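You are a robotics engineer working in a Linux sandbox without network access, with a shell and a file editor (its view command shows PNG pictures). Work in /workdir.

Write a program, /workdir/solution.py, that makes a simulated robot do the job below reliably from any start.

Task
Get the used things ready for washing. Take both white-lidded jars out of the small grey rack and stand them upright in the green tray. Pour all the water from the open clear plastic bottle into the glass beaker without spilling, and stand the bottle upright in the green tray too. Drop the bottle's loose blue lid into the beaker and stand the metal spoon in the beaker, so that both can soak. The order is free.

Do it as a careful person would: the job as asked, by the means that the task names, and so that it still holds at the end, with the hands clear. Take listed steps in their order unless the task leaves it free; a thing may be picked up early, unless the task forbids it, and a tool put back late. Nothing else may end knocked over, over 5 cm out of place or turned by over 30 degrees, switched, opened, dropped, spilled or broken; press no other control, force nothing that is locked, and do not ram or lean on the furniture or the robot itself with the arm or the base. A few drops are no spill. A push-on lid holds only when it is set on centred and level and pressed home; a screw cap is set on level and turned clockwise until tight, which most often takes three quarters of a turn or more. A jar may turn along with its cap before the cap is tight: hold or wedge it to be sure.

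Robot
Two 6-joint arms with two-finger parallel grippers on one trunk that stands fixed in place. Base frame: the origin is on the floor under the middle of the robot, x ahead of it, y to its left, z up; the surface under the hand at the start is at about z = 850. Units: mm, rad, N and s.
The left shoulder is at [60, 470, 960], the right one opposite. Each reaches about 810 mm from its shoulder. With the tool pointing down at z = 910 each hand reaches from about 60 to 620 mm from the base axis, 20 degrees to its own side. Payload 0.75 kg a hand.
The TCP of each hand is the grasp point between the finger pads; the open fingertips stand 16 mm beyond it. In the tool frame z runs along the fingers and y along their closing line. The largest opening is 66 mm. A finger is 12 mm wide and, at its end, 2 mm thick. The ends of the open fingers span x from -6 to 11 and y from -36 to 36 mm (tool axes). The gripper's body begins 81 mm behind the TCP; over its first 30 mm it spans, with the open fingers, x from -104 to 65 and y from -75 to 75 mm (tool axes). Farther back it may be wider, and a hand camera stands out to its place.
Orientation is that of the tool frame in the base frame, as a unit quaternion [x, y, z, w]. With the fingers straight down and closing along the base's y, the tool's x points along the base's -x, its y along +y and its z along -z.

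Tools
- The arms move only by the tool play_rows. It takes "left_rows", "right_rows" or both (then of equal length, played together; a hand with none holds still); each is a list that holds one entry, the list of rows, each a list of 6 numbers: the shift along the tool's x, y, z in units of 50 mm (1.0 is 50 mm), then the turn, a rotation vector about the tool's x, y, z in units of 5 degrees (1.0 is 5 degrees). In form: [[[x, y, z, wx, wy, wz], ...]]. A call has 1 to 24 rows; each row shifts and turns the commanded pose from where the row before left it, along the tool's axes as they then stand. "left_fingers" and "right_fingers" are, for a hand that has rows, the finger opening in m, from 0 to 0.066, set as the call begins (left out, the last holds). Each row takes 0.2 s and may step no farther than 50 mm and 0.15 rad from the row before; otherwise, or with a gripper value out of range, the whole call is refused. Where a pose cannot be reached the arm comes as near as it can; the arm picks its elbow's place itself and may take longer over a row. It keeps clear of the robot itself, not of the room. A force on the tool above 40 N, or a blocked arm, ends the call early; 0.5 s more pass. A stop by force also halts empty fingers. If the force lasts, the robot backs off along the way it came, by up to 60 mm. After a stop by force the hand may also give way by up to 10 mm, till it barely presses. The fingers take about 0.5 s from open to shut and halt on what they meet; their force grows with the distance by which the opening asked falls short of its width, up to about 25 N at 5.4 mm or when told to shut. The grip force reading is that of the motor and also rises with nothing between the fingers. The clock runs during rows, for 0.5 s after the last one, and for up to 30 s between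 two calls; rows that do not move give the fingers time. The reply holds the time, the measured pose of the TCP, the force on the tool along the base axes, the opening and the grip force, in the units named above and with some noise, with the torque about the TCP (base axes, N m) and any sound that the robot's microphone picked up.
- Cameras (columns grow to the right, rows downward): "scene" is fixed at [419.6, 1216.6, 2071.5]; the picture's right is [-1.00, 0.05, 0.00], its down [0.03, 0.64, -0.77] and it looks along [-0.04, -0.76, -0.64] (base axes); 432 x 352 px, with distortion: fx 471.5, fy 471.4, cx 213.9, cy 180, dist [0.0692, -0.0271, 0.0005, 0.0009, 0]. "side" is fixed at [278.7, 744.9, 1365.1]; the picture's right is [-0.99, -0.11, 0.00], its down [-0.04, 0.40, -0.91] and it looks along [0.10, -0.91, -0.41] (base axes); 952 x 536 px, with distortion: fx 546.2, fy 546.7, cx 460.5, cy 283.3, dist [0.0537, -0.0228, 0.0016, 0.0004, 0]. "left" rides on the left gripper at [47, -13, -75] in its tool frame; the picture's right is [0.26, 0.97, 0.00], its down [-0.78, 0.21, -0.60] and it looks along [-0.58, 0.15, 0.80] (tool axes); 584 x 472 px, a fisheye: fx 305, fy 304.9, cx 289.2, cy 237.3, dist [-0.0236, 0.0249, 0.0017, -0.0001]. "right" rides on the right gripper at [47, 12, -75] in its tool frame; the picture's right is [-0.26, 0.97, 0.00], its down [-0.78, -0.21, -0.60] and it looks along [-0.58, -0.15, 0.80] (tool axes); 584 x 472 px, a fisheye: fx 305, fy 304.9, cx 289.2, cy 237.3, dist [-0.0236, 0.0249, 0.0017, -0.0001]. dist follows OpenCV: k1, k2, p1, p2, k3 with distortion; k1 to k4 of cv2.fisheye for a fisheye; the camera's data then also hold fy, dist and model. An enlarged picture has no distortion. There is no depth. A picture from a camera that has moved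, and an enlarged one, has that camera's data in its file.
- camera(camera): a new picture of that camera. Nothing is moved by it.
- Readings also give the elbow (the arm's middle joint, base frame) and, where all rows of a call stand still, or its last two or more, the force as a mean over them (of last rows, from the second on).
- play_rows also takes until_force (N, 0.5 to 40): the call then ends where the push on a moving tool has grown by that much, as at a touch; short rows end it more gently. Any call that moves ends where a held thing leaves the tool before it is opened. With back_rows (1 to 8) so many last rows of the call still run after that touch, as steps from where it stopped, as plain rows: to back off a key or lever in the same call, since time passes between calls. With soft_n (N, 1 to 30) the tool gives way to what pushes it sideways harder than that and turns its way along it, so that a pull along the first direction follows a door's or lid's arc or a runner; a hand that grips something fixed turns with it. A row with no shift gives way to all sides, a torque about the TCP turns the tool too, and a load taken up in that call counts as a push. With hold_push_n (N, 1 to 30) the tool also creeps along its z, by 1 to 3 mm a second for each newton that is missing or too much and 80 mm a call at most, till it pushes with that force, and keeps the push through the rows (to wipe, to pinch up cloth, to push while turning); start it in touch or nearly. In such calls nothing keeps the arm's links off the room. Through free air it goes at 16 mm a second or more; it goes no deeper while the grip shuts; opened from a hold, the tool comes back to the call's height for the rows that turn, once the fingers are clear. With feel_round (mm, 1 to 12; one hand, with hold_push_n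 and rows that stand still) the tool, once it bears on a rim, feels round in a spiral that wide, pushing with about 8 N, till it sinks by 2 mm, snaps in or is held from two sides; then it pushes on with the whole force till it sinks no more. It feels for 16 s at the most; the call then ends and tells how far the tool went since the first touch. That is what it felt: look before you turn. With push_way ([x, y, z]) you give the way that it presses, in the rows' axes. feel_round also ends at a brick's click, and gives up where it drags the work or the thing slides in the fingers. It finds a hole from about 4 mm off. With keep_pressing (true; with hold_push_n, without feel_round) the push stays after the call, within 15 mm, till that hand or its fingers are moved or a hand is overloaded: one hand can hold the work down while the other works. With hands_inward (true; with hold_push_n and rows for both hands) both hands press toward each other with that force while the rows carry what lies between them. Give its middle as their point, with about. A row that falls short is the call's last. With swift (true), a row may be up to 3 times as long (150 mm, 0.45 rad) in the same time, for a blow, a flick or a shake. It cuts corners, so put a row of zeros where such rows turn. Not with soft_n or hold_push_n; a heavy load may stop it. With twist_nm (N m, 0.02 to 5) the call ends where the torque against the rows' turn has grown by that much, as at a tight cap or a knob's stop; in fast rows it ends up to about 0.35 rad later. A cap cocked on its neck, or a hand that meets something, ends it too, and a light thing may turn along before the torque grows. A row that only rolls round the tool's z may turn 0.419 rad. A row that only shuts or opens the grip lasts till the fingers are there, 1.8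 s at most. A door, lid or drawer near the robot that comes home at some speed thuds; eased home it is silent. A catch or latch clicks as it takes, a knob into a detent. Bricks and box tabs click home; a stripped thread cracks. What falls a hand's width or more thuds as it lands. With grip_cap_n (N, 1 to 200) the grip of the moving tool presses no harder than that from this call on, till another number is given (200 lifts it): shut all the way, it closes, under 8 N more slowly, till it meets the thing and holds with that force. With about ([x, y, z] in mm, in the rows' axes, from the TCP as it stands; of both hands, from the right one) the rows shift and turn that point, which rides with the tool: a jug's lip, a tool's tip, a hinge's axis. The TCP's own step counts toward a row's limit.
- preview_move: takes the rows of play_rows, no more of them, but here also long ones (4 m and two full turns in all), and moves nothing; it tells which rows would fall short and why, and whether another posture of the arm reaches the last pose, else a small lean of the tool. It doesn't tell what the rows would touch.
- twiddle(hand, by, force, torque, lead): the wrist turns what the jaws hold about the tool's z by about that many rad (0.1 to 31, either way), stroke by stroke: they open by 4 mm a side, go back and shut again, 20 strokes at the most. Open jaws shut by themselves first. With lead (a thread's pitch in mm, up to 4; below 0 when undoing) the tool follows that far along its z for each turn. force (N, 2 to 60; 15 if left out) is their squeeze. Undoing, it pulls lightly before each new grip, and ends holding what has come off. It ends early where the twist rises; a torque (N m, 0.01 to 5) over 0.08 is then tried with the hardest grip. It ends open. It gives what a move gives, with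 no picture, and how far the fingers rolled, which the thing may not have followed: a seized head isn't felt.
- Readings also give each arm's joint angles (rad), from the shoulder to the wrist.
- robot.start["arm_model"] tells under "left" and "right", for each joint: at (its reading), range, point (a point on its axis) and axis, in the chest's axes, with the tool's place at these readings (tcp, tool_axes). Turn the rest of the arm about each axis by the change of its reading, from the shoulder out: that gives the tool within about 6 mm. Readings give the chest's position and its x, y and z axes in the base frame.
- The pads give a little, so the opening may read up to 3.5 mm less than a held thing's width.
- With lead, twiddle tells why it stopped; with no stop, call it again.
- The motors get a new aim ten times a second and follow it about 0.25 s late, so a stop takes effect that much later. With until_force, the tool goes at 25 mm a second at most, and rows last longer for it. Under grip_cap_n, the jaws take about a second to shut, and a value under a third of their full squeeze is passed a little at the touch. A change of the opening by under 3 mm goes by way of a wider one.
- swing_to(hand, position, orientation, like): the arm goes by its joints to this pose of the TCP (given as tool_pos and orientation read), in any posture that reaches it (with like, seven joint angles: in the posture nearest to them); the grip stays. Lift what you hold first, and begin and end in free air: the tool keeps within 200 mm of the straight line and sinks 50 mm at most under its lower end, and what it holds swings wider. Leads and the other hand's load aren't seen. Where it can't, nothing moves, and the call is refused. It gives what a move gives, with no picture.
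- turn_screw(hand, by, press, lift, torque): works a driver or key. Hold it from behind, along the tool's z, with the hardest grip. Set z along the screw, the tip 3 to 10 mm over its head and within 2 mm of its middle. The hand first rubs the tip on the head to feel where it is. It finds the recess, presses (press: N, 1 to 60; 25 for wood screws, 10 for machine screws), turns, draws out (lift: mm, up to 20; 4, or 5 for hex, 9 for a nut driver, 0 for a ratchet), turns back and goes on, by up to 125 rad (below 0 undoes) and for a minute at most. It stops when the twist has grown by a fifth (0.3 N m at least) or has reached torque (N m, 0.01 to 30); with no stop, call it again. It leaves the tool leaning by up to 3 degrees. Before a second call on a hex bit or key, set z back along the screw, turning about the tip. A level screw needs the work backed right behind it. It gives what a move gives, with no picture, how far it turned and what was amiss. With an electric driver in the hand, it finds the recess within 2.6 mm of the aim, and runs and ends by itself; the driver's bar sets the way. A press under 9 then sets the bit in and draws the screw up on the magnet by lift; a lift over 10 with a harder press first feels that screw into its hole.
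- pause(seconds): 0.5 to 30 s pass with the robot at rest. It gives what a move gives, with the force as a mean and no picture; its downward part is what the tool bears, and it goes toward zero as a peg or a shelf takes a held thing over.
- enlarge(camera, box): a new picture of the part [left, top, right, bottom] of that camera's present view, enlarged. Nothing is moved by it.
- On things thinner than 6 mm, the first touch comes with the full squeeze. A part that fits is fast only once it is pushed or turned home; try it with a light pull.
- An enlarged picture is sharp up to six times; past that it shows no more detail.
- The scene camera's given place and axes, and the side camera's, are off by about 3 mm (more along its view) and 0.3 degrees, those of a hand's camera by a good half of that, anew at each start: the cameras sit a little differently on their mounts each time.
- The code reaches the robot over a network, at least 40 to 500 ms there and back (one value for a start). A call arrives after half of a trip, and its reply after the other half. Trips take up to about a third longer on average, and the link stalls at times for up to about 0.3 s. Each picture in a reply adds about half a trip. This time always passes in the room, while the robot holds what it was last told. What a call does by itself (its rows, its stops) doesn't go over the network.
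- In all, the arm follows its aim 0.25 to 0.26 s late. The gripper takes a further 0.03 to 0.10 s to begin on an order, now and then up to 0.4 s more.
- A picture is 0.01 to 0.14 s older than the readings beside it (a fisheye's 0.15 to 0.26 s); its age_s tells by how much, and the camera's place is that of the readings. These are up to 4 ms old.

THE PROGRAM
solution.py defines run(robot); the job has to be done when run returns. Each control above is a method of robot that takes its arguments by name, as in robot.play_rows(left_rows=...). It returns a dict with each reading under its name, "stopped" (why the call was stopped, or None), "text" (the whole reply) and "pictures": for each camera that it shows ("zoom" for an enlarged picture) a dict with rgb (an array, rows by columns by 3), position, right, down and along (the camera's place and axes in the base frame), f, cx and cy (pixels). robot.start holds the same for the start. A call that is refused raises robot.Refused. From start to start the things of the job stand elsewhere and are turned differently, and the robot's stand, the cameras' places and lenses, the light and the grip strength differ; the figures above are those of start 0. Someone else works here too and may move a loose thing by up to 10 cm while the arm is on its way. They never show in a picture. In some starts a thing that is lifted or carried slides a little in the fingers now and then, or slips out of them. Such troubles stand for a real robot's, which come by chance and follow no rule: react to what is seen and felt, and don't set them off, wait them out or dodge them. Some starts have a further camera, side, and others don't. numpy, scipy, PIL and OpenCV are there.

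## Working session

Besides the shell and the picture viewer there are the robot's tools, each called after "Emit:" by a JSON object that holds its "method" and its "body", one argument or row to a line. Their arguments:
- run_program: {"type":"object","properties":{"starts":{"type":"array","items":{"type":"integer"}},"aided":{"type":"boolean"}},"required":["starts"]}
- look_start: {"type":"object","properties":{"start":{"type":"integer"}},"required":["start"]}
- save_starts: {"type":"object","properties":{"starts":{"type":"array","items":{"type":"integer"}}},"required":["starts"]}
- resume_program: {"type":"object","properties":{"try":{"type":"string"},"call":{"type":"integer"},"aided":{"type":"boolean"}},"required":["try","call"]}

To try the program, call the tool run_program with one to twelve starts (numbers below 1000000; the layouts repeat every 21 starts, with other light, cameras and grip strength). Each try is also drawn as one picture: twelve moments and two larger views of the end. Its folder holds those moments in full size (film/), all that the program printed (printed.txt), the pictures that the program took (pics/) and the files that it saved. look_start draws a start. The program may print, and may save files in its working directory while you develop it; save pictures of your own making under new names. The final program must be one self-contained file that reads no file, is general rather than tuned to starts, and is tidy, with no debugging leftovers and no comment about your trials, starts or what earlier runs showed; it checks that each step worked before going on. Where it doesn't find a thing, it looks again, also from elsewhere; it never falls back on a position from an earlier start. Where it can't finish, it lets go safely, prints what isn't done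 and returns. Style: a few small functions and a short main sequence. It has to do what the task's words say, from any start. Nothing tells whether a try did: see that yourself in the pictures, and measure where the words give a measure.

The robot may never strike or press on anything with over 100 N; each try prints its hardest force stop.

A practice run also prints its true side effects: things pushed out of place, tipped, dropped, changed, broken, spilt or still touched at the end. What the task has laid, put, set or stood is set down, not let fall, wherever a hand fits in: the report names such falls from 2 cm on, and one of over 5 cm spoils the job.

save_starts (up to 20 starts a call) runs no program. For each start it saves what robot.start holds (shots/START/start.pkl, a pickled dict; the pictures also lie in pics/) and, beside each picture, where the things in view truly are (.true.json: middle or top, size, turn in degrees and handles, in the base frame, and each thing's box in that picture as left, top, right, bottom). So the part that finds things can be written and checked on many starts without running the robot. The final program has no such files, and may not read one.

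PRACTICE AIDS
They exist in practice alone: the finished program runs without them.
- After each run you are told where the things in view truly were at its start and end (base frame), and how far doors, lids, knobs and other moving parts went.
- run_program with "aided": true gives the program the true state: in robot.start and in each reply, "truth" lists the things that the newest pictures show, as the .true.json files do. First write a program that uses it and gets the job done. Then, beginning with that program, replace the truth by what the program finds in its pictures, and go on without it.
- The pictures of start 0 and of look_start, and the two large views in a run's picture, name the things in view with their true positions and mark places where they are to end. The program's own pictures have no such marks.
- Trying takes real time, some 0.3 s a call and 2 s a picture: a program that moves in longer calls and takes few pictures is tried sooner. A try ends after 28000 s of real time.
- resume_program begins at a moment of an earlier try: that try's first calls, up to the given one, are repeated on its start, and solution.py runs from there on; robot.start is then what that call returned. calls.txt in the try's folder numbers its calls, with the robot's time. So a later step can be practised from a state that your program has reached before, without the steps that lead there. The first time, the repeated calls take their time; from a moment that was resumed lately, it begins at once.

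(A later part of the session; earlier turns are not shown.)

View /workdir/dev/ends0.png

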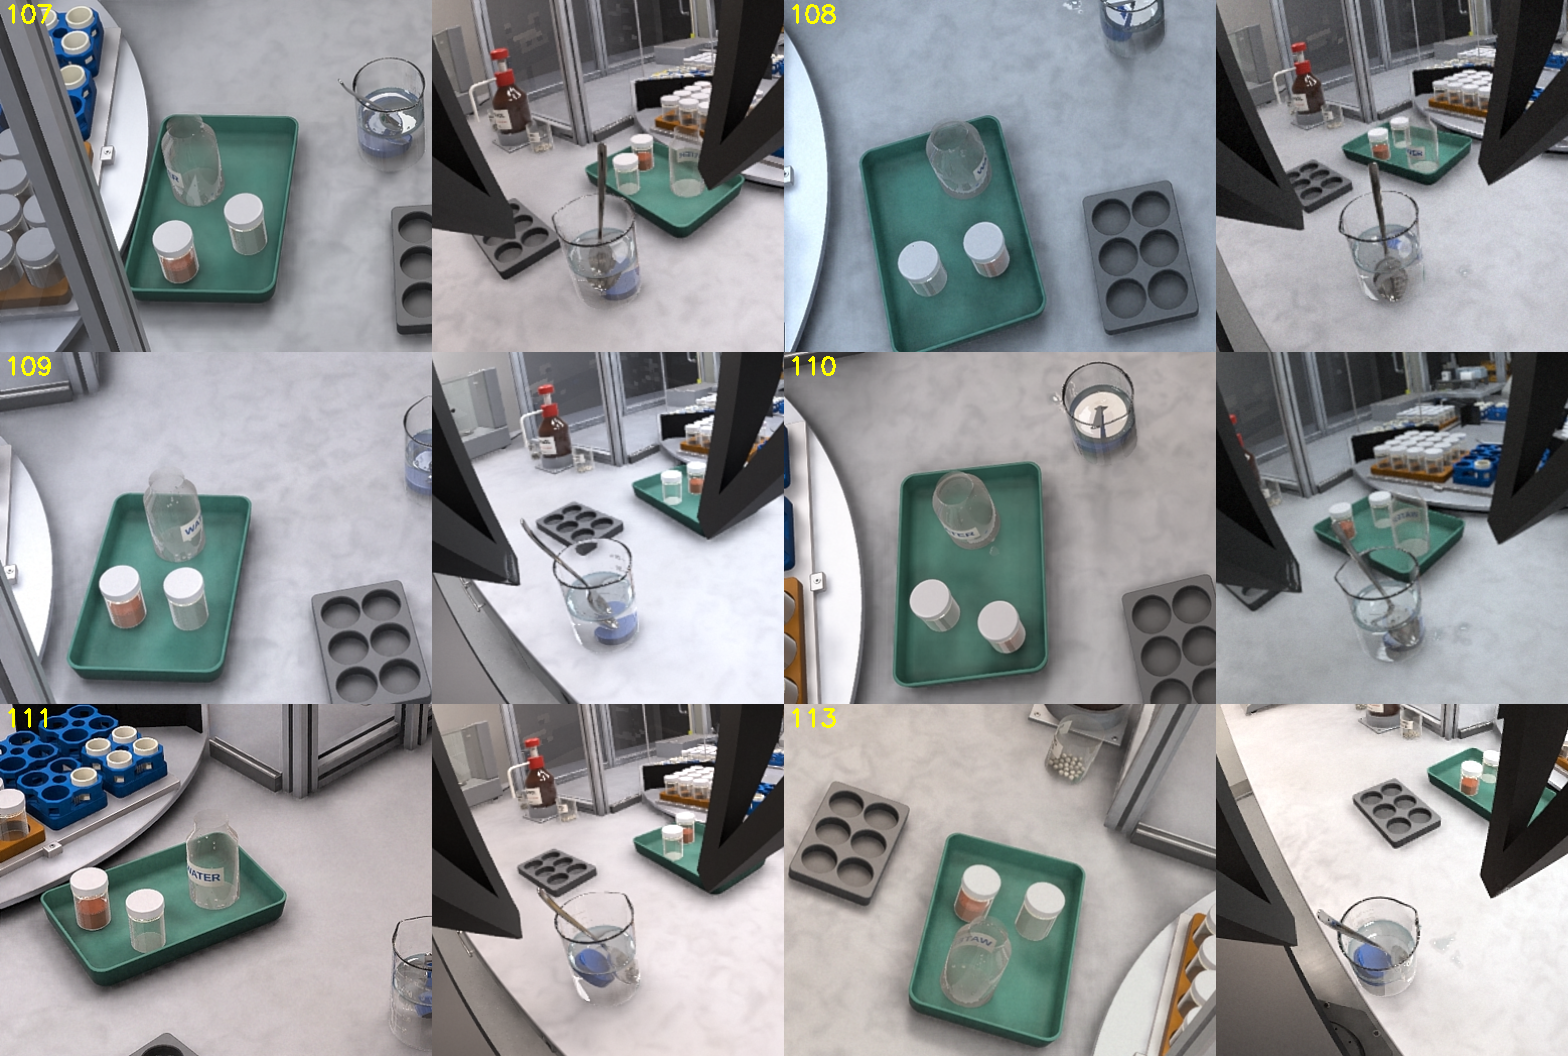

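View /workdir/dev/ends1.png

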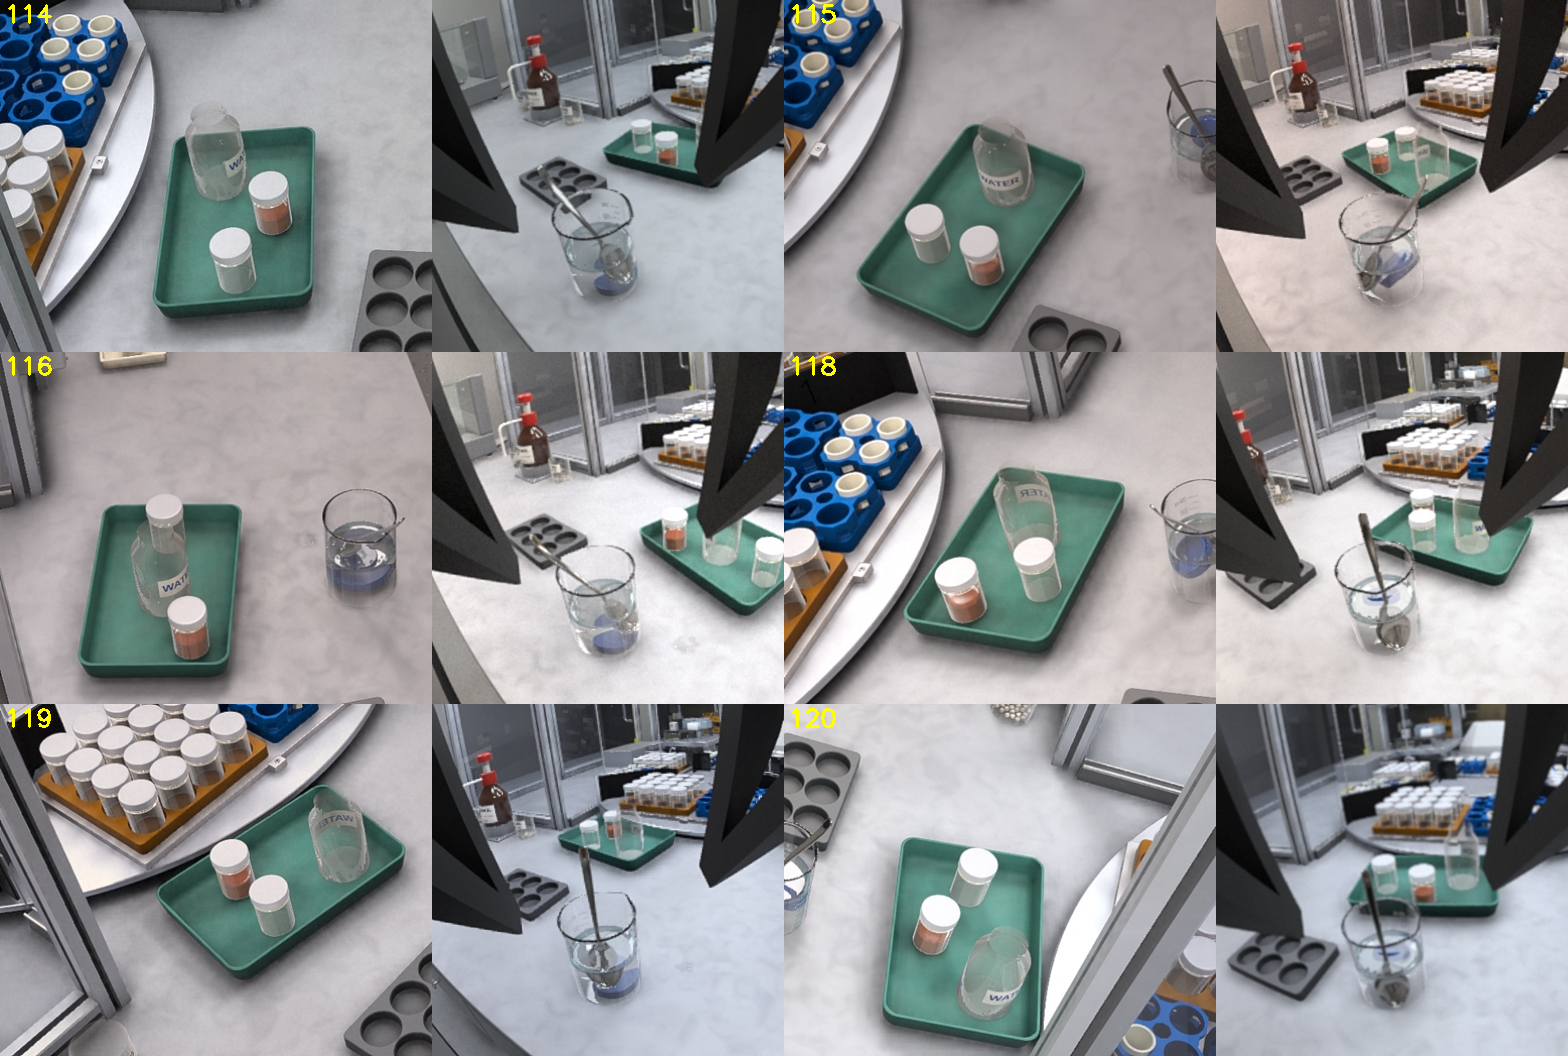

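View /workdir/dev/out.png

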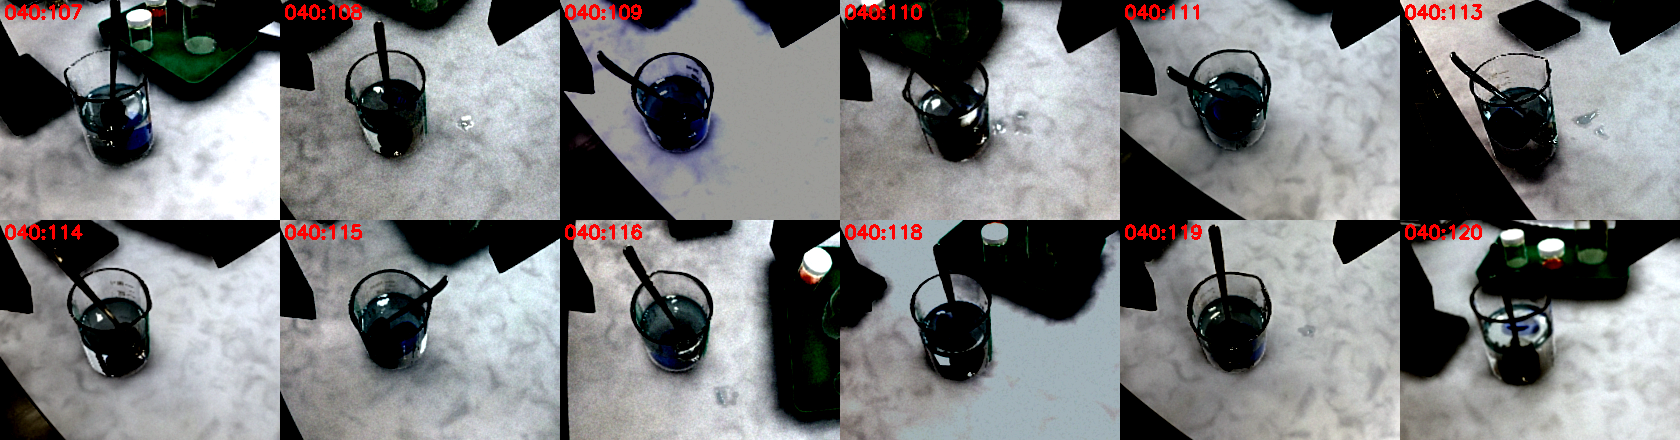

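Emit:
{"method": "run_program", "body": {
  "starts": [121,122,123,124,125,126,127,128,129,130,133,138]
}}

```text
start 121: the program ran to its end; ended at 388 s after 193 calls; force stops 0; side effects: none; picture: runs/041_start121/film.png
truly, at the start (base frame, mm): rinse water bottle middle [477.0, -257.0, 897.0], turned -162.0 degrees; lab beaker middle [309.0, -32.0, 897.0], turned -86.0 degrees; jar tray top [588.0, 46.0, 854.0], turned -77.0 degrees; slurry jar middle [401.0, 180.0, 878.0], turned -90.0 degrees; sample jar middle [401.0, 100.0, 878.0], turned -50.0 degrees; water bottle lid middle [320.0, 40.0, 855.0], turned -90.0 degrees; powder spoon middle [343.0, -297.0, 857.0], turned 49.0 degrees; ethanol pump middle [595.0, 450.0, 1046.0], slid to -0.0 (shut 0.0, open 20.0); ethanol dispenser middle [571.0, 450.0, 936.0], turned -90.0 degrees; jar lid middle [401.0, 100.0, 901.0], turned -50.0 degrees; jar lid middle [401.0, 180.0, 901.0], turned -90.0 degrees; lab balance side door middle [490.0, 829.0, 1042.0], slid to 0.0 (shut 0.0, open 108.0); grit pot middle [600.0, 575.0, 880.0], turned -90.0 degrees; back button middle [602.0, -375.0, 1018.0], slid to -0.0 (shut 0.0, open 4.0)
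truly, at the end (base frame, mm): rinse water bottle middle [599.0, -14.0, 901.0], turned -159.0 degrees; lab beaker middle [309.0, -32.0, 897.0], turned -86.0 degrees; jar tray top [588.0, 43.0, 854.0], turned -78.0 degrees; slurry jar middle [612.0, 83.0, 878.0], turned -90.0 degrees; sample jar middle [553.0, 68.0, 878.0], turned -38.0 degrees; water bottle lid middle [313.0, -44.0, 859.0], turned -93.0 degrees; powder spoon middle [299.0, -14.0, 928.0], turned -62.0 degrees; mixer time dial middle [379.0, -794.0, 888.0], turned to 0.0 degrees (shut 0.0, open 90.0); mixer start button middle [384.0, -753.0, 890.0], slid to -0.0 (shut 0.0, open 4.0); lab balance side door middle [490.0, 829.0, 1042.0], slid to 0.0 (shut 0.0, open 108.0)
truly, parts that move: ethanol pump slides from 0 (shut) to 20 (open) mm: -0 at the start, -0 to -0 on the way, -0 at the end; lab balance side door slides from 0 (shut) to 108 (open) mm: 0 at the start, 0 to 0 on the way, 0 at the end; back button slides from 0 (shut) to 4 (open) mm: -0 at the start, -0 to -0 on the way, -0 at the end; lab balance tare button slides from 0 (shut) to 2 (open) mm: -0 at the start, -0 to -0 on the way, -0 at the end; mixer start button slides from 0 (shut) to 4 (open) mm: -0 at the start, -0 to -0 on the way, -0 at the end; mixer time dial turns from 0 (shut) to 90 (open) degrees: 0 at the start, 0 to 0 on the way, 0 at the end; mixer hood turns from 0 (shut) to 80 (open) degrees: -0 at the start, -0 to -0 on the way, -0 at the end; mixer cup turns from 0 (shut) to 360 (open) degrees: -0 at the start, -0 to -0 on the way, -0 at the end

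start 122: the program ran to its end; ended at 352 s after 180 calls; force stops 0; side effects: none; picture: runs/041_start122/film.png
truly, at the start (base frame, mm): rinse water bottle middle [571.0, -199.0, 897.0], turned -150.0 degrees; lab beaker middle [356.0, -137.0, 897.0], turned 34.0 degrees; jar tray top [639.0, -49.0, 854.0], turned 177.0 degrees; slurry jar middle [451.0, 180.0, 878.0], turned -90.0 degrees; sample jar middle [451.0, 100.0, 878.0], turned -50.0 degrees; water bottle lid middle [370.0, 40.0, 855.0], turned -90.0 degrees; powder spoon middle [433.0, -332.0, 857.0], turned 138.0 degrees; mixer start button middle [434.0, -753.0, 890.0], slid to -0.0 (shut 0.0, open 4.0); ethanol pump middle [645.0, 450.0, 1046.0], slid to -0.0 (shut 0.0, open 20.0); mixer time dial middle [429.0, -794.0, 888.0], turned to 0.0 degrees (shut 0.0, open 90.0); mixer hood middle [550.0, -745.0, 977.0], turned to -0.0 degrees (shut 0.0, open 80.0); mixer cup middle [550.0, -745.0, 940.0], turned to -0.0 degrees (shut 0.0, open 360.0); jar lid middle [451.0, 180.0, 901.0], turned -90.0 degrees; ethanol dispenser middle [621.0, 450.0, 936.0], turned -90.0 degrees; emergency stop button middle [630.0, -540.0, 1093.0], slid to 0.0 (shut 0.0, open 8.0); jar mixer middle [545.0, -745.0, 900.0], turned -90.0 degrees
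truly, at the end (base frame, mm): rinse water bottle middle [666.0, -70.0, 901.0], turned -162.0 degrees; lab beaker middle [356.0, -137.0, 897.0], turned 34.0 degrees; jar tray top [637.0, -45.0, 854.0], turned 177.0 degrees; slurry jar middle [604.0, -11.0, 878.0], turned -54.0 degrees; sample jar middle [571.0, -74.0, 878.0], turned -61.0 degrees; water bottle lid middle [354.0, -149.0, 886.0], turned -41.0 degrees; powder spoon middle [365.0, -139.0, 914.0], turned 146.0 degrees; mixer time dial middle [429.0, -794.0, 888.0], turned to 0.0 degrees (shut 0.0, open 90.0)
truly, parts that move: mixer start button slides from 0 (shut) to 4 (open) mm: -0 at the start, -0 to -0 on the way, -0 at the end; ethanol pump slides from 0 (shut) to 20 (open) mm: -0 at the start, -0 to -0 on the way, -0 at the end; mixer time dial turns from 0 (shut) to 90 (open) degrees: 0 at the start, 0 to 0 on the way, 0 at the end; mixer hood turns from 0 (shut) to 80 (open) degrees: -0 at the start, -0 to -0 on the way, -0 at the end; mixer cup turns from 0 (shut) to 360 (open) degrees: -0 at the start, -0 to -0 on the way, -0 at the end; emergency stop button slides from 0 (shut) to 8 (open) mm: 0 at the start, 0 to 0 on the way, 0 at the end; lab balance tare button slides from 0 (shut) to 2 (open) mm: -0 at the start, -0 to -0 on the way, -0 at the end; back button slides from 0 (shut) to 4 (open) mm: -0 at the start, -0 to -0 on the way, -0 at the end

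start 123: the program ran to its end; ended at 476 s after 206 calls; force stops 0; side effects: none; picture: runs/041_start123/film.png
truly, at the start (base frame, mm): rinse water bottle middle [557.0, -177.0, 897.0], turned -56.0 degrees; lab beaker middle [321.0, 34.0, 897.0], turned 178.0 degrees; jar tray top [602.0, 75.0, 854.0], turned -67.0 degrees; slurry jar middle [401.0, 280.0, 878.0], turned -90.0 degrees; sample jar middle [401.0, 200.0, 878.0], turned -50.0 degrees; water bottle lid middle [320.0, 140.0, 855.0], turned -90.0 degrees; powder spoon middle [358.0, -268.0, 857.0], turned 115.0 degrees; emergency stop button middle [580.0, -440.0, 1093.0], slid to 0.0 (shut 0.0, open 8.0); jar lid middle [401.0, 200.0, 901.0], turned -50.0 degrees; mixer hood middle [500.0, -645.0, 977.0], turned to -0.0 degrees (shut 0.0, open 80.0); jar lid middle [401.0, 280.0, 901.0], turned -90.0 degrees; cell power switch middle [598.0, -440.0, 1016.0], turned to 90.0 degrees (shut 0.0, open 90.0); mixer start button middle [384.0, -653.0, 890.0], slid to -0.0 (shut 0.0, open 4.0); cell light switch middle [597.0, -385.0, 1016.0], turned to 90.0 degrees (shut 0.0, open 90.0); mixer cup middle [500.0, -645.0, 940.0], turned to -0.0 degrees (shut 0.0, open 360.0); mixer time dial middle [379.0, -694.0, 888.0], turned to 0.0 degrees (shut 0.0, open 90.0)
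truly, at the end (base frame, mm): rinse water bottle middle [602.0, 18.0, 901.0], turned -7.0 degrees; lab beaker middle [321.0, 34.0, 897.0], turned 178.0 degrees; jar tray top [602.0, 75.0, 854.0], turned -67.0 degrees; slurry jar middle [565.0, 88.0, 878.0], turned -145.0 degrees; sample jar middle [619.0, 120.0, 878.0], turned -86.0 degrees; water bottle lid middle [332.0, 34.0, 888.0], turned -93.0 degrees; powder spoon middle [327.0, 37.0, 914.0], turned -155.0 degrees; mixer time dial middle [379.0, -694.0, 888.0], turned to 0.0 degrees (shut 0.0, open 90.0); mixer start button middle [384.0, -653.0, 890.0], slid to -0.0 (shut 0.0, open 4.0); lab balance side door middle [490.0, 929.0, 1042.0], slid to 0.0 (shut 0.0, open 108.0)
truly, parts that move: emergency stop button slides from 0 (shut) to 8 (open) mm: 0 at the start, 0 to 0 on the way, 0 at the end; mixer hood turns from 0 (shut) to 80 (open) degrees: -0 at the start, -0 to -0 on the way, -0 at the end; cell power switch turns from 0 (shut) to 90 (open) degrees: 90 at the start, 90 to 90 on the way, 90 at the end; mixer start button slides from 0 (shut) to 4 (open) mm: -0 at the start, -0 to -0 on the way, -0 at the end; cell light switch turns from 0 (shut) to 90 (open) degrees: 90 at the start, 90 to 90 on the way, 90 at the end; mixer cup turns from 0 (shut) to 360 (open) degrees: -0 at the start, -0 to -0 on the way, -0 at the end; mixer time dial turns from 0 (shut) to 90 (open) degrees: 0 at the start, 0 to 0 on the way, 0 at the end; next button slides from 0 (shut) to 4 (open) mm: -0 at the start, -0 to -0 on the way, -0 at the end
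Trouble: there is no way to take the spoon

start 124: the program ran to its end; ended at 412 s after 183 calls; force stops 0; side effects: none; picture: runs/041_start124/film.png
truly, at the start (base frame, mm): rinse water bottle middle [573.0, -222.0, 897.0], turned -76.0 degrees; lab beaker middle [388.0, -16.0, 897.0], turned 139.0 degrees; jar tray top [609.0, -51.0, 854.0], turned 127.0 degrees; slurry jar middle [401.0, 230.0, 878.0], turned -90.0 degrees; sample jar middle [401.0, 150.0, 878.0], turned -50.0 degrees; water bottle lid middle [320.0, 90.0, 855.0], turned -90.0 degrees; powder spoon middle [331.0, -155.0, 857.0], turned 121.0 degrees; emergency stop button middle [580.0, -490.0, 1093.0], slid to 0.0 (shut 0.0, open 8.0); ethanol pump middle [595.0, 500.0, 1046.0], slid to -0.0 (shut 0.0, open 20.0); cell power switch middle [598.0, -490.0, 1016.0], turned to 90.0 degrees (shut 0.0, open 90.0); cell light switch middle [597.0, -435.0, 1016.0], turned to 90.0 degrees (shut 0.0, open 90.0); next button middle [602.0, -380.0, 1018.0], slid to -0.0 (shut 0.0, open 4.0); mixer hood middle [500.0, -695.0, 977.0], turned to -0.0 degrees (shut 0.0, open 80.0); back button middle [602.0, -325.0, 1018.0], slid to -0.0 (shut 0.0, open 4.0); jar lid middle [401.0, 230.0, 901.0], turned -90.0 degrees; mixer start button middle [384.0, -703.0, 890.0], slid to -0.0 (shut 0.0, open 4.0)
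truly, at the end (base frame, mm): rinse water bottle middle [598.0, -97.0, 901.0], turned -39.0 degrees; lab beaker middle [388.0, -16.0, 897.0], turned 139.0 degrees; jar tray top [609.0, -51.0, 854.0], turned 127.0 degrees; slurry jar middle [613.0, -7.0, 878.0], turned -56.0 degrees; sample jar middle [546.0, -20.0, 878.0], turned -14.0 degrees; water bottle lid middle [400.0, -18.0, 888.0], turned -116.0 degrees; powder spoon middle [392.0, -8.0, 914.0], turned -139.0 degrees; mixer time dial middle [379.0, -744.0, 888.0], turned to 0.0 degrees (shut 0.0, open 90.0); mixer start button middle [384.0, -703.0, 890.0], slid to -0.0 (shut 0.0, open 4.0); lab balance side door middle [490.0, 879.0, 1042.0], slid to 0.0 (shut 0.0, open 108.0)
truly, parts that move: emergency stop button slides from 0 (shut) to 8 (open) mm: 0 at the start, 0 to 0 on the way, 0 at the end; ethanol pump slides from 0 (shut) to 20 (open) mm: -0 at the start, -0 to -0 on the way, -0 at the end; cell power switch turns from 0 (shut) to 90 (open) degrees: 90 at the start, 90 to 90 on the way, 90 at the end; cell light switch turns from 0 (shut) to 90 (open) degrees: 90 at the start, 90 to 90 on the way, 90 at the end; next button slides from 0 (shut) to 4 (open) mm: -0 at the start, -0 to -0 on the way, -0 at the end; mixer hood turns from 0 (shut) to 80 (open) degrees: -0 at the start, -0 to -0 on the way, -0 at the end; back button slides from 0 (shut) to 4 (open) mm: -0 at the start, -0 to -0 on the way, -0 at the end; mixer start button slides from 0 (shut) to 4 (open) mm: -0 at the start, -0 to -0 on the way, -0 at the end

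start 125: the program ran to its end; ended at 404 s after 191 calls; force stops 0; side effects: none; picture: runs/041_start125/film.png
truly, at the start (base frame, mm): rinse water bottle middle [578.0, -272.0, 897.0], turned 105.0 degrees; lab beaker middle [345.0, -91.0, 897.0], turned -21.0 degrees; jar tray top [565.0, -40.0, 854.0], turned -84.0 degrees; slurry jar middle [401.0, 180.0, 878.0], turned -90.0 degrees; sample jar middle [401.0, 100.0, 878.0], turned -50.0 degrees; water bottle lid middle [320.0, 40.0, 855.0], turned -90.0 degrees; powder spoon middle [435.0, -227.0, 857.0], turned -96.0 degrees; ethanol pump middle [595.0, 450.0, 1046.0], slid to -0.0 (shut 0.0, open 20.0); ethanol dispenser middle [571.0, 450.0, 936.0], turned -90.0 degrees; jar lid middle [401.0, 100.0, 901.0], turned -50.0 degrees; jar lid middle [401.0, 180.0, 901.0], turned -90.0 degrees; lab balance side door middle [490.0, 829.0, 1042.0], slid to 0.0 (shut 0.0, open 108.0); grit pot middle [600.0, 575.0, 880.0], turned -90.0 degrees
truly, at the end (base frame, mm): rinse water bottle middle [590.0, -65.0, 901.0], turned 142.0 degrees; lab beaker middle [345.0, -91.0, 897.0], turned -21.0 degrees; jar tray top [564.0, -40.0, 854.0], turned -83.0 degrees; slurry jar middle [533.0, -11.0, 878.0], turned -137.0 degrees; sample jar middle [588.0, 29.0, 878.0], turned -110.0 degrees; water bottle lid middle [353.0, -95.0, 859.0], turned -106.0 degrees; powder spoon middle [334.0, -74.0, 928.0], turned -62.0 degrees; mixer time dial middle [379.0, -794.0, 888.0], turned to 0.0 degrees (shut 0.0, open 90.0); mixer start button middle [384.0, -753.0, 890.0], slid to -0.0 (shut 0.0, open 4.0); lab balance side door middle [490.0, 829.0, 1042.0], slid to 0.0 (shut 0.0, open 108.0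)
truly, parts that move: ethanol pump slides from 0 (shut) to 20 (open) mm: -0 at the start, -0 to -0 on the way, -0 at the end; lab balance side door slides from 0 (shut) to 108 (open) mm: 0 at the start, 0 to 0 on the way, 0 at the end; lab balance tare button slides from 0 (shut) to 2 (open) mm: -0 at the start, -0 to -0 on the way, -0 at the end; mixer start button slides from 0 (shut) to 4 (open) mm: -0 at the start, -0 to -0 on the way, -0 at the end; mixer time dial turns from 0 (shut) to 90 (open) degrees: 0 at the start, 0 to 0 on the way, 0 at the end; mixer hood turns from 0 (shut) to 80 (open) degrees: -0 at the start, -0 to -0 on the way, -0 at the end; mixer cup turns from 0 (shut) to 360 (open) degrees: -0 at the start, -0 to -0 on the way, -0 at the end; back button slides from 0 (shut) to 4 (open) mm: -0 at the start, -0 to -0 on the way, -0 at the end

start 126: the program ran to its end; ended at 348 s after 187 calls; force stops 0; side effects: none; picture: runs/041_start126/film.png
truly, at the start (base frame, mm): rinse water bottle middle [480.0, -71.0, 897.0], turned -87.0 degrees; lab beaker middle [351.0, 21.0, 897.0], turned 116.0 degrees; jar tray top [608.0, 80.0, 854.0], turned -100.0 degrees; slurry jar middle [401.0, 280.0, 878.0], turned -90.0 degrees; sample jar middle [401.0, 200.0, 878.0], turned -50.0 degrees; water bottle lid middle [320.0, 140.0, 855.0], turned -90.0 degrees; powder spoon middle [295.0, -204.0, 857.0], turned -78.0 degrees; emergency stop button middle [580.0, -440.0, 1093.0], slid to 0.0 (shut 0.0, open 8.0); jar lid middle [401.0, 200.0, 901.0], turned -50.0 degrees; mixer hood middle [500.0, -645.0, 977.0], turned to -0.0 degrees (shut 0.0, open 80.0); jar lid middle [401.0, 280.0, 901.0], turned -90.0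 degrees; cell power switch middle [598.0, -440.0, 1016.0], turned to 90.0 degrees (shut 0.0, open 90.0); mixer start button middle [384.0, -653.0, 890.0], slid to -0.0 (shut 0.0, open 4.0); cell light switch middle [597.0, -385.0, 1016.0], turned to 90.0 degrees (shut 0.0, open 90.0); mixer cup middle [500.0, -645.0, 940.0], turned to -0.0 degrees (shut 0.0, open 360.0); mixer time dial middle [379.0, -694.0, 888.0], turned to 0.0 degrees (shut 0.0, open 90.0)
truly, at the end (base frame, mm): rinse water bottle middle [598.0, 22.0, 901.0], turned -107.0 degrees; lab beaker middle [351.0, 21.0, 897.0], turned 116.0 degrees; jar tray top [608.0, 80.0, 854.0], turned -100.0 degrees; slurry jar middle [585.0, 118.0, 878.0], turned -114.0 degrees; sample jar middle [642.0, 105.0, 878.0], turned -110.0 degrees; water bottle lid middle [358.0, 16.0, 862.0], turned -104.0 degrees; powder spoon middle [351.0, 35.0, 921.0], turned -96.0 degrees; mixer time dial middle [379.0, -694.0, 888.0], turned to 0.0 degrees (shut 0.0, open 90.0); mixer start button middle [384.0, -653.0, 890.0], slid to -0.0 (shut 0.0, open 4.0)
truly, parts that move: emergency stop button slides from 0 (shut) to 8 (open) mm: 0 at the start, 0 to 0 on the way, 0 at the end; mixer hood turns from 0 (shut) to 80 (open) degrees: -0 at the start, -0 to -0 on the way, -0 at the end; cell power switch turns from 0 (shut) to 90 (open) degrees: 90 at the start, 90 to 90 on the way, 90 at the end; mixer start button slides from 0 (shut) to 4 (open) mm: -0 at the start, -0 to -0 on the way, -0 at the end; cell light switch turns from 0 (shut) to 90 (open) degrees: 90 at the start, 90 to 90 on the way, 90 at the end; mixer cup turns from 0 (shut) to 360 (open) degrees: -0 at the start, -0 to -0 on the way, -0 at the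 end; mixer time dial turns from 0 (shut) to 90 (open) degrees: 0 at the start, 0 to 0 on the way, 0 at the end; next button slides from 0 (shut) to 4 (open) mm: -0 at the start, -0 to -0 on the way, -0 at the end

start 127: the program ran to its end; ended at 383 s after 198 calls; force stops 0; side effects: none; picture: runs/041_start127/film.png
truly, at the start (base frame, mm): rinse water bottle middle [538.0, -228.0, 897.0], turned -179.0 degrees; lab beaker middle [407.0, 11.0, 897.0], turned 14.0 degrees; jar tray top [563.0, -72.0, 854.0], turned -79.0 degrees; slurry jar middle [451.0, 230.0, 878.0], turned -90.0 degrees; sample jar middle [451.0, 150.0, 878.0], turned -50.0 degrees; water bottle lid middle [370.0, 90.0, 855.0], turned -90.0 degrees; powder spoon middle [384.0, -237.0, 857.0], turned 124.0 degrees; emergency stop button middle [630.0, -490.0, 1093.0], slid to 0.0 (shut 0.0, open 8.0); ethanol pump middle [645.0, 500.0, 1046.0], slid to -0.0 (shut 0.0, open 20.0); cell power switch middle [648.0, -490.0, 1016.0], turned to 90.0 degrees (shut 0.0, open 90.0); cell light switch middle [647.0, -435.0, 1016.0], turned to 90.0 degrees (shut 0.0, open 90.0); jar lid middle [451.0, 230.0, 901.0], turned -90.0 degrees; mixer hood middle [550.0, -695.0, 977.0], turned to -0.0 degrees (shut 0.0, open 80.0); next button middle [652.0, -380.0, 1018.0], slid to -0.0 (shut 0.0, open 4.0); mixer cup middle [550.0, -695.0, 940.0], turned to -0.0 degrees (shut 0.0, open 360.0); crucible middle [583.0, -490.0, 872.0], turned -53.0 degrees
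truly, at the end (base frame, mm): rinse water bottle middle [549.0, -102.0, 901.0], turned 109.0 degrees; lab beaker middle [407.0, 11.0, 897.0], turned 14.0 degrees; jar tray top [563.0, -72.0, 854.0], turned -79.0 degrees; slurry jar middle [586.0, -33.0, 878.0], turned -54.0 degrees; sample jar middle [517.0, -14.0, 878.0], turned -38.0 degrees; water bottle lid middle [418.0, 19.0, 887.0], turned -129.0 degrees; powder spoon middle [415.0, 17.0, 914.0], turned -133.0 degrees; mixer time dial middle [429.0, -744.0, 888.0], turned to 0.0 degrees (shut 0.0, open 90.0)
truly, parts that move: emergency stop button slides from 0 (shut) to 8 (open) mm: 0 at the start, 0 to 0 on the way, 0 at the end; ethanol pump slides from 0 (shut) to 20 (open) mm: -0 at the start, -0 to -0 on the way, -0 at the end; cell power switch turns from 0 (shut) to 90 (open) degrees: 90 at the start, 90 to 90 on the way, 90 at the end; cell light switch turns from 0 (shut) to 90 (open) degrees: 90 at the start, 90 to 90 on the way, 90 at the end; mixer hood turns from 0 (shut) to 80 (open) degrees: -0 at the start, -0 to -0 on the way, -0 at the end; next button slides from 0 (shut) to 4 (open) mm: -0 at the start, -0 to -0 on the way, -0 at the end; mixer cup turns from 0 (shut) to 360 (open) degrees: -0 at the start, -0 to -0 on the way, -0 at the end; mixer time dial turns from 0 (shut) to 90 (open) degrees: 0 at the start, 0 to 0 on the way, 0 at the end

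start 128: the program ran to its end; ended at 422 s after 208 calls; force stops 0; side effects: none; picture: runs/041_start128/film.png
truly, at the start (base frame, mm): rinse water bottle middle [536.0, -131.0, 897.0], turned 82.0 degrees; lab beaker middle [456.0, 89.0, 897.0], turned -51.0 degrees; jar tray top [630.0, 159.0, 854.0], turned -96.0 degrees; slurry jar middle [401.0, 280.0, 878.0], turned -90.0 degrees; sample jar middle [401.0, 200.0, 878.0], turned -50.0 degrees; water bottle lid middle [320.0, 140.0, 855.0], turned -90.0 degrees; powder spoon middle [347.0, -215.0, 857.0], turned 75.0 degrees; emergency stop button middle [580.0, -440.0, 1093.0], slid to 0.0 (shut 0.0, open 8.0); mixer hood middle [500.0, -645.0, 977.0], turned to -0.0 degrees (shut 0.0, open 80.0); jar lid middle [401.0, 200.0, 901.0], turned -50.0 degrees; cell power switch middle [598.0, -440.0, 1016.0], turned to 90.0 degrees (shut 0.0, open 90.0); mixer start button middle [384.0, -653.0, 890.0], slid to -0.0 (shut 0.0, open 4.0); cell light switch middle [597.0, -385.0, 1016.0], turned to 90.0 degrees (shut 0.0, open 90.0); mixer cup middle [500.0, -645.0, 940.0], turned to -0.0 degrees (shut 0.0, open 360.0); jar lid middle [401.0, 280.0, 901.0], turned -90.0 degrees; mixer time dial middle [379.0, -694.0, 888.0], turned to 0.0 degrees (shut 0.0, open 90.0)
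truly, at the end (base frame, mm): rinse water bottle middle [652.0, 127.0, 901.0], turned 164.0 degrees; lab beaker middle [456.0, 89.0, 897.0], turned -52.0 degrees; jar tray top [630.0, 159.0, 854.0], turned -96.0 degrees; slurry jar middle [605.0, 195.0, 878.0], turned -90.0 degrees; sample jar middle [670.0, 219.0, 878.0], turned -122.0 degrees; water bottle lid middle [462.0, 81.0, 859.0], turned -91.0 degrees; powder spoon middle [476.0, 101.0, 929.0], turned -143.0 degrees; mixer time dial middle [379.0, -694.0, 888.0], turned to 0.0 degrees (shut 0.0, open 90.0); mixer start button middle [384.0, -653.0, 890.0], slid to -0.0 (shut 0.0, open 4.0); lab balance side door middle [490.0, 929.0, 1042.0], slid to 0.0 (shut 0.0, open 108.0)
truly, parts that move: emergency stop button slides from 0 (shut) to 8 (open) mm: 0 at the start, 0 to 0 on the way, 0 at the end; mixer hood turns from 0 (shut) to 80 (open) degrees: -0 at the start, -0 to -0 on the way, -0 at the end; cell power switch turns from 0 (shut) to 90 (open) degrees: 90 at the start, 90 to 90 on the way, 90 at the end; mixer start button slides from 0 (shut) to 4 (open) mm: -0 at the start, -0 to -0 on the way, -0 at the end; cell light switch turns from 0 (shut) to 90 (open) degrees: 90 at the start, 90 to 90 on the way, 90 at the end; mixer cup turns from 0 (shut) to 360 (open) degrees: -0 at the start, -0 to -0 on the way, -0 at the end; mixer time dial turns from 0 (shut) to 90 (open) degrees: 0 at the start, 0 to 0 on the way, 0 at the end; next button slides from 0 (shut) to 4 (open) mm: -0 at the start, -0 to -0 on the way, -0 at the end

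start 129: the program ran to its end; ended at 405 s after 180 calls; force stops 0; side effects: none; picture: runs/041_start129/film.png
truly, at the start (base frame, mm): rinse water bottle middle [570.0, -86.0, 897.0], turned -106.0 degrees; lab beaker middle [377.0, -59.0, 897.0], turned -11.0 degrees; jar tray top [590.0, 134.0, 854.0], turned 96.0 degrees; slurry jar middle [401.0, 230.0, 878.0], turned -90.0 degrees; sample jar middle [401.0, 150.0, 878.0], turned -50.0 degrees; water bottle lid middle [320.0, 90.0, 855.0], turned -90.0 degrees; powder spoon middle [342.0, -347.0, 857.0], turned -172.0 degrees; ethanol pump middle [595.0, 500.0, 1046.0], slid to -0.0 (shut 0.0, open 20.0); jar lid middle [401.0, 230.0, 901.0], turned -90.0 degrees; ethanol dispenser middle [571.0, 500.0, 936.0], turned -90.0 degrees; jar lid middle [401.0, 150.0, 901.0], turned -50.0 degrees; back button middle [602.0, -325.0, 1018.0], slid to -0.0 (shut 0.0, open 4.0); ball pot middle [600.0, 395.0, 880.0], turned -90.0 degrees
truly, at the end (base frame, mm): rinse water bottle middle [571.0, 74.0, 901.0], turned -93.0 degrees; lab beaker middle [377.0, -59.0, 897.0], turned -11.0 degrees; jar tray top [589.0, 133.0, 854.0], turned 96.0 degrees; slurry jar middle [615.0, 169.0, 878.0], turned -42.0 degrees; sample jar middle [555.0, 163.0, 878.0], turned -37.0 degrees; water bottle lid middle [391.0, -58.0, 888.0], turned -86.0 degrees; powder spoon middle [386.0, -56.0, 914.0], turned -159.0 degrees; mixer time dial middle [379.0, -744.0, 888.0], turned to 0.0 degrees (shut 0.0, open 90.0); mixer start button middle [384.0, -703.0, 890.0], slid to -0.0 (shut 0.0, open 4.0); lab balance side door middle [490.0, 879.0, 1042.0], slid to 0.0 (shut 0.0, open 108.0)
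truly, parts that move: ethanol pump slides from 0 (shut) to 20 (open) mm: -0 at the start, -0 to -0 on the way, -0 at the end; back button slides from 0 (shut) to 4 (open) mm: -0 at the start, -0 to -0 on the way, -0 at the end; lab balance tare button slides from 0 (shut) to 2 (open) mm: -0 at the start, -0 to -0 on the way, -0 at the end; lab balance side door slides from 0 (shut) to 108 (open) mm: 0 at the start, 0 to 0 on the way, 0 at the end; mixer start button slides from 0 (shut) to 4 (open) mm: -0 at the start, -0 to -0 on the way, -0 at the end; mixer time dial turns from 0 (shut) to 90 (open) degrees: 0 at the start, 0 to 0 on the way, 0 at the end; mixer hood turns from 0 (shut) to 80 (open) degrees: -0 at the start, -0 to -0 on the way, -0 at the end; mixer cup turns from 0 (shut) to 360 (open) degrees: -0 at the start, -0 to -0 on the way, -0 at the end

start 130: the program ran to its end; ended at 349 s after 188 calls; force stops 0; side effects: none; picture: runs/041_start130/film.png
truly, at the start (base frame, mm): rinse water bottle middle [525.0, -202.0, 897.0], turned -112.0 degrees; lab beaker middle [310.0, -52.0, 897.0], turned 94.0 degrees; jar tray top [596.0, 31.0, 854.0], turned -105.0 degrees; slurry jar middle [401.0, 180.0, 878.0], turned -90.0 degrees; sample jar middle [401.0, 100.0, 878.0], turned -50.0 degrees; water bottle lid middle [320.0, 40.0, 855.0], turned -90.0 degrees; powder spoon middle [301.0, -184.0, 857.0], turned -62.0 degrees; ethanol pump middle [595.0, 450.0, 1046.0], slid to -0.0 (shut 0.0, open 20.0); jar lid middle [401.0, 100.0, 901.0], turned -50.0 degrees; ethanol dispenser middle [571.0, 450.0, 936.0], turned -90.0 degrees; jar lid middle [401.0, 180.0, 901.0], turned -90.0 degrees; lab balance side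 door middle [490.0, 829.0, 1042.0], slid to 0.0 (shut 0.0, open 108.0); grit pot middle [600.0, 575.0, 880.0], turned -90.0 degrees
truly, at the end (base frame, mm): rinse water bottle middle [579.0, -23.0, 901.0], turned -111.0 degrees; lab beaker middle [310.0, -52.0, 897.0], turned 94.0 degrees; jar tray top [596.0, 31.0, 854.0], turned -105.0 degrees; slurry jar middle [576.0, 68.0, 878.0], turned -114.0 degrees; sample jar middle [635.0, 53.0, 878.0], turned -86.0 degrees; water bottle lid middle [300.0, -55.0, 870.0], turned -97.0 degrees; powder spoon middle [307.0, -41.0, 914.0], turned -32.0 degrees; mixer time dial middle [379.0, -794.0, 888.0], turned to 0.0 degrees (shut 0.0, open 90.0); mixer start button middle [384.0, -753.0, 890.0], slid to -0.0 (shut 0.0, open 4.0)
truly, parts that move: ethanol pump slides from 0 (shut) to 20 (open) mm: -0 at the start, -0 to -0 on the way, -0 at the end; lab balance side door slides from 0 (shut) to 108 (open) mm: 0 at the start, 0 to 0 on the way, 0 at the end; lab balance tare button slides from 0 (shut) to 2 (open) mm: -0 at the start, -0 to -0 on the way, -0 at the end; mixer start button slides from 0 (shut) to 4 (open) mm: -0 at the start, -0 to -0 on the way, -0 at the end; mixer time dial turns from 0 (shut) to 90 (open) degrees: 0 at the start, 0 to 0 on the way, 0 at the end; back button slides from 0 (shut) to 4 (open) mm: -0 at the start, -0 to -0 on the way, -0 at the end; next button slides from 0 (shut) to 4 (open) mm: -0 at the start, -0 to -0 on the way, -0 at the end; cell light switch turns from 0 (shut) to 90 (open) degrees: 90 at the start, 90 to 90 on the way, 90 at the end

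start 133: the program ran to its end; ended at 354 s after 184 calls; force stops 0; side effects: none; picture: runs/041_start133/film.png
truly, at the start (base frame, mm): rinse water bottle middle [478.0, -314.0, 897.0], turned 67.0 degrees; lab beaker middle [367.0, -110.0, 897.0], turned 47.0 degrees; jar tray top [578.0, -70.0, 854.0], turned -3.0 degrees; slurry jar middle [401.0, 180.0, 878.0], turned -90.0 degrees; sample jar middle [401.0, 100.0, 878.0], turned -50.0 degrees; water bottle lid middle [320.0, 40.0, 855.0], turned -90.0 degrees; powder spoon middle [405.0, -346.0, 857.0], turned 84.0 degrees; ethanol pump middle [595.0, 450.0, 1046.0], slid to -0.0 (shut 0.0, open 20.0); back button middle [602.0, -375.0, 1018.0], slid to -0.0 (shut 0.0, open 4.0); ethanol dispenser middle [571.0, 450.0, 936.0], turned -90.0 degrees; jar lid middle [401.0, 100.0, 901.0], turned -50.0 degrees; jar lid middle [401.0, 180.0, 901.0], turned -90.0 degrees; next button middle [602.0, -430.0, 1018.0], slid to -0.0 (shut 0.0, open 4.0); lab balance side door middle [490.0, 829.0, 1042.0], slid to 0.0 (shut 0.0, open 108.0); grit pot middle [600.0, 575.0, 880.0], turned -90.0 degrees
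truly, at the end (base frame, mm): rinse water bottle middle [632.0, -102.0, 901.0], turned 45.0 degrees; lab beaker middle [367.0, -110.0, 897.0], turned 47.0 degrees; jar tray top [574.0, -70.0, 854.0], turned -5.0 degrees; slurry jar middle [511.0, -33.0, 878.0], turned -67.0 degrees; sample jar middle [545.0, -94.0, 878.0], turned -38.0 degrees; water bottle lid middle [379.0, -103.0, 888.0], turned -80.0 degrees; powder spoon middle [374.0, -105.0, 914.0], turned -153.0 degrees; mixer time dial middle [379.0, -794.0, 888.0], turned to 0.0 degrees (shut 0.0, open 90.0); mixer start button middle [384.0, -753.0, 890.0], slid to -0.0 (shut 0.0, open 4.0); lab balance side door middle [490.0, 829.0, 1042.0], slid to 0.0 (shut 0.0, open 108.0)
truly, parts that move: ethanol pump slides from 0 (shut) to 20 (open) mm: -0 at the start, -0 to -0 on the way, -0 at the end; back button slides from 0 (shut) to 4 (open) mm: -0 at the start, -0 to -0 on the way, -0 at the end; next button slides from 0 (shut) to 4 (open) mm: -0 at the start, -0 to -0 on the way, -0 at the end; lab balance side door slides from 0 (shut) to 108 (open) mm: 0 at the start, 0 to 0 on the way, 0 at the end; lab balance tare button slides from 0 (shut) to 2 (open) mm: -0 at the start, -0 to -0 on the way, -0 at the end; mixer start button slides from 0 (shut) to 4 (open) mm: -0 at the start, -0 to -0 on the way, -0 at the end; mixer time dial turns from 0 (shut) to 90 (open) degrees: 0 at the start, 0 to 0 on the way, 0 at the end; emergency stop button slides from 0 (shut) to 8 (open) mm: 0 at the start, 0 to 0 on the way, 0 at the end

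start 138: the program ran to its end; ended at 411 s after 213 calls; force stops 0; side effects: none; picture: runs/041_start138/film.png
truly, at the start (base frame, mm): rinse water bottle middle [586.0, -283.0, 897.0], turned 5.0 degrees; lab beaker middle [459.0, -90.0, 897.0], turned -93.0 degrees; jar tray top [589.0, 115.0, 854.0], turned -61.0 degrees; slurry jar middle [401.0, 180.0, 878.0], turned -90.0 degrees; sample jar middle [401.0, 100.0, 878.0], turned -50.0 degrees; water bottle lid middle [320.0, 40.0, 855.0], turned -90.0 degrees; powder spoon middle [329.0, -413.0, 857.0], turned -36.0 degrees; ethanol pump middle [595.0, 450.0, 1046.0], slid to -0.0 (shut 0.0, open 20.0); jar lid middle [401.0, 100.0, 901.0], turned -50.0 degrees; ethanol dispenser middle [571.0, 450.0, 936.0], turned -90.0 degrees; jar lid middle [401.0, 180.0, 901.0], turned -90.0 degrees; lab balance side door middle [490.0, 829.0, 1042.0], slid to 0.0 (shut 0.0, open 108.0); grit pot middle [600.0, 575.0, 880.0], turned -90.0 degrees
truly, at the end (base frame, mm): rinse water bottle middle [619.0, 61.0, 901.0], turned 6.0 degrees; lab beaker middle [459.0, -90.0, 897.0], turned -93.0 degrees; jar tray top [589.0, 115.0, 854.0], turned -61.0 degrees; slurry jar middle [547.0, 128.0, 878.0], turned -102.0 degrees; sample jar middle [603.0, 156.0, 878.0], turned -74.0 degrees; water bottle lid middle [460.0, -103.0, 859.0], turned -114.0 degrees; powder spoon middle [458.0, -69.0, 927.0], turned -93.0 degrees; mixer time dial middle [379.0, -794.0, 888.0], turned to 0.0 degrees (shut 0.0, open 90.0); mixer start button middle [384.0, -753.0, 890.0], slid to -0.0 (shut 0.0, open 4.0); lab balance side door middle [490.0, 829.0, 1042.0], slid to 0.0 (shut 0.0, open 108.0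)
truly, parts that move: ethanol pump slides from 0 (shut) to 20 (open) mm: -0 at the start, -0 to -0 on the way, -0 at the end; lab balance side door slides from 0 (shut) to 108 (open) mm: 0 at the start, 0 to 0 on the way, 0 at the end; lab balance tare button slides from 0 (shut) to 2 (open) mm: -0 at the start, -0 to -0 on the way, -0 at the end; mixer start button slides from 0 (shut) to 4 (open) mm: -0 at the start, -0 to -0 on the way, -0 at the end; mixer time dial turns from 0 (shut) to 90 (open) degrees: 0 at the start, 0 to 0 on the way, 0 at the end; mixer hood turns from 0 (shut) to 80 (open) degrees: -0 at the start, -0 to -0 on the way, -0 at the end; mixer cup turns from 0 (shut) to 360 (open) degrees: -0 at the start, -0 to -0 on the way, -0 at the end; back button slides from 0 (shut) to 4 (open) mm: -0 at the start, -0 to -0 on the way, -0 at the end
```

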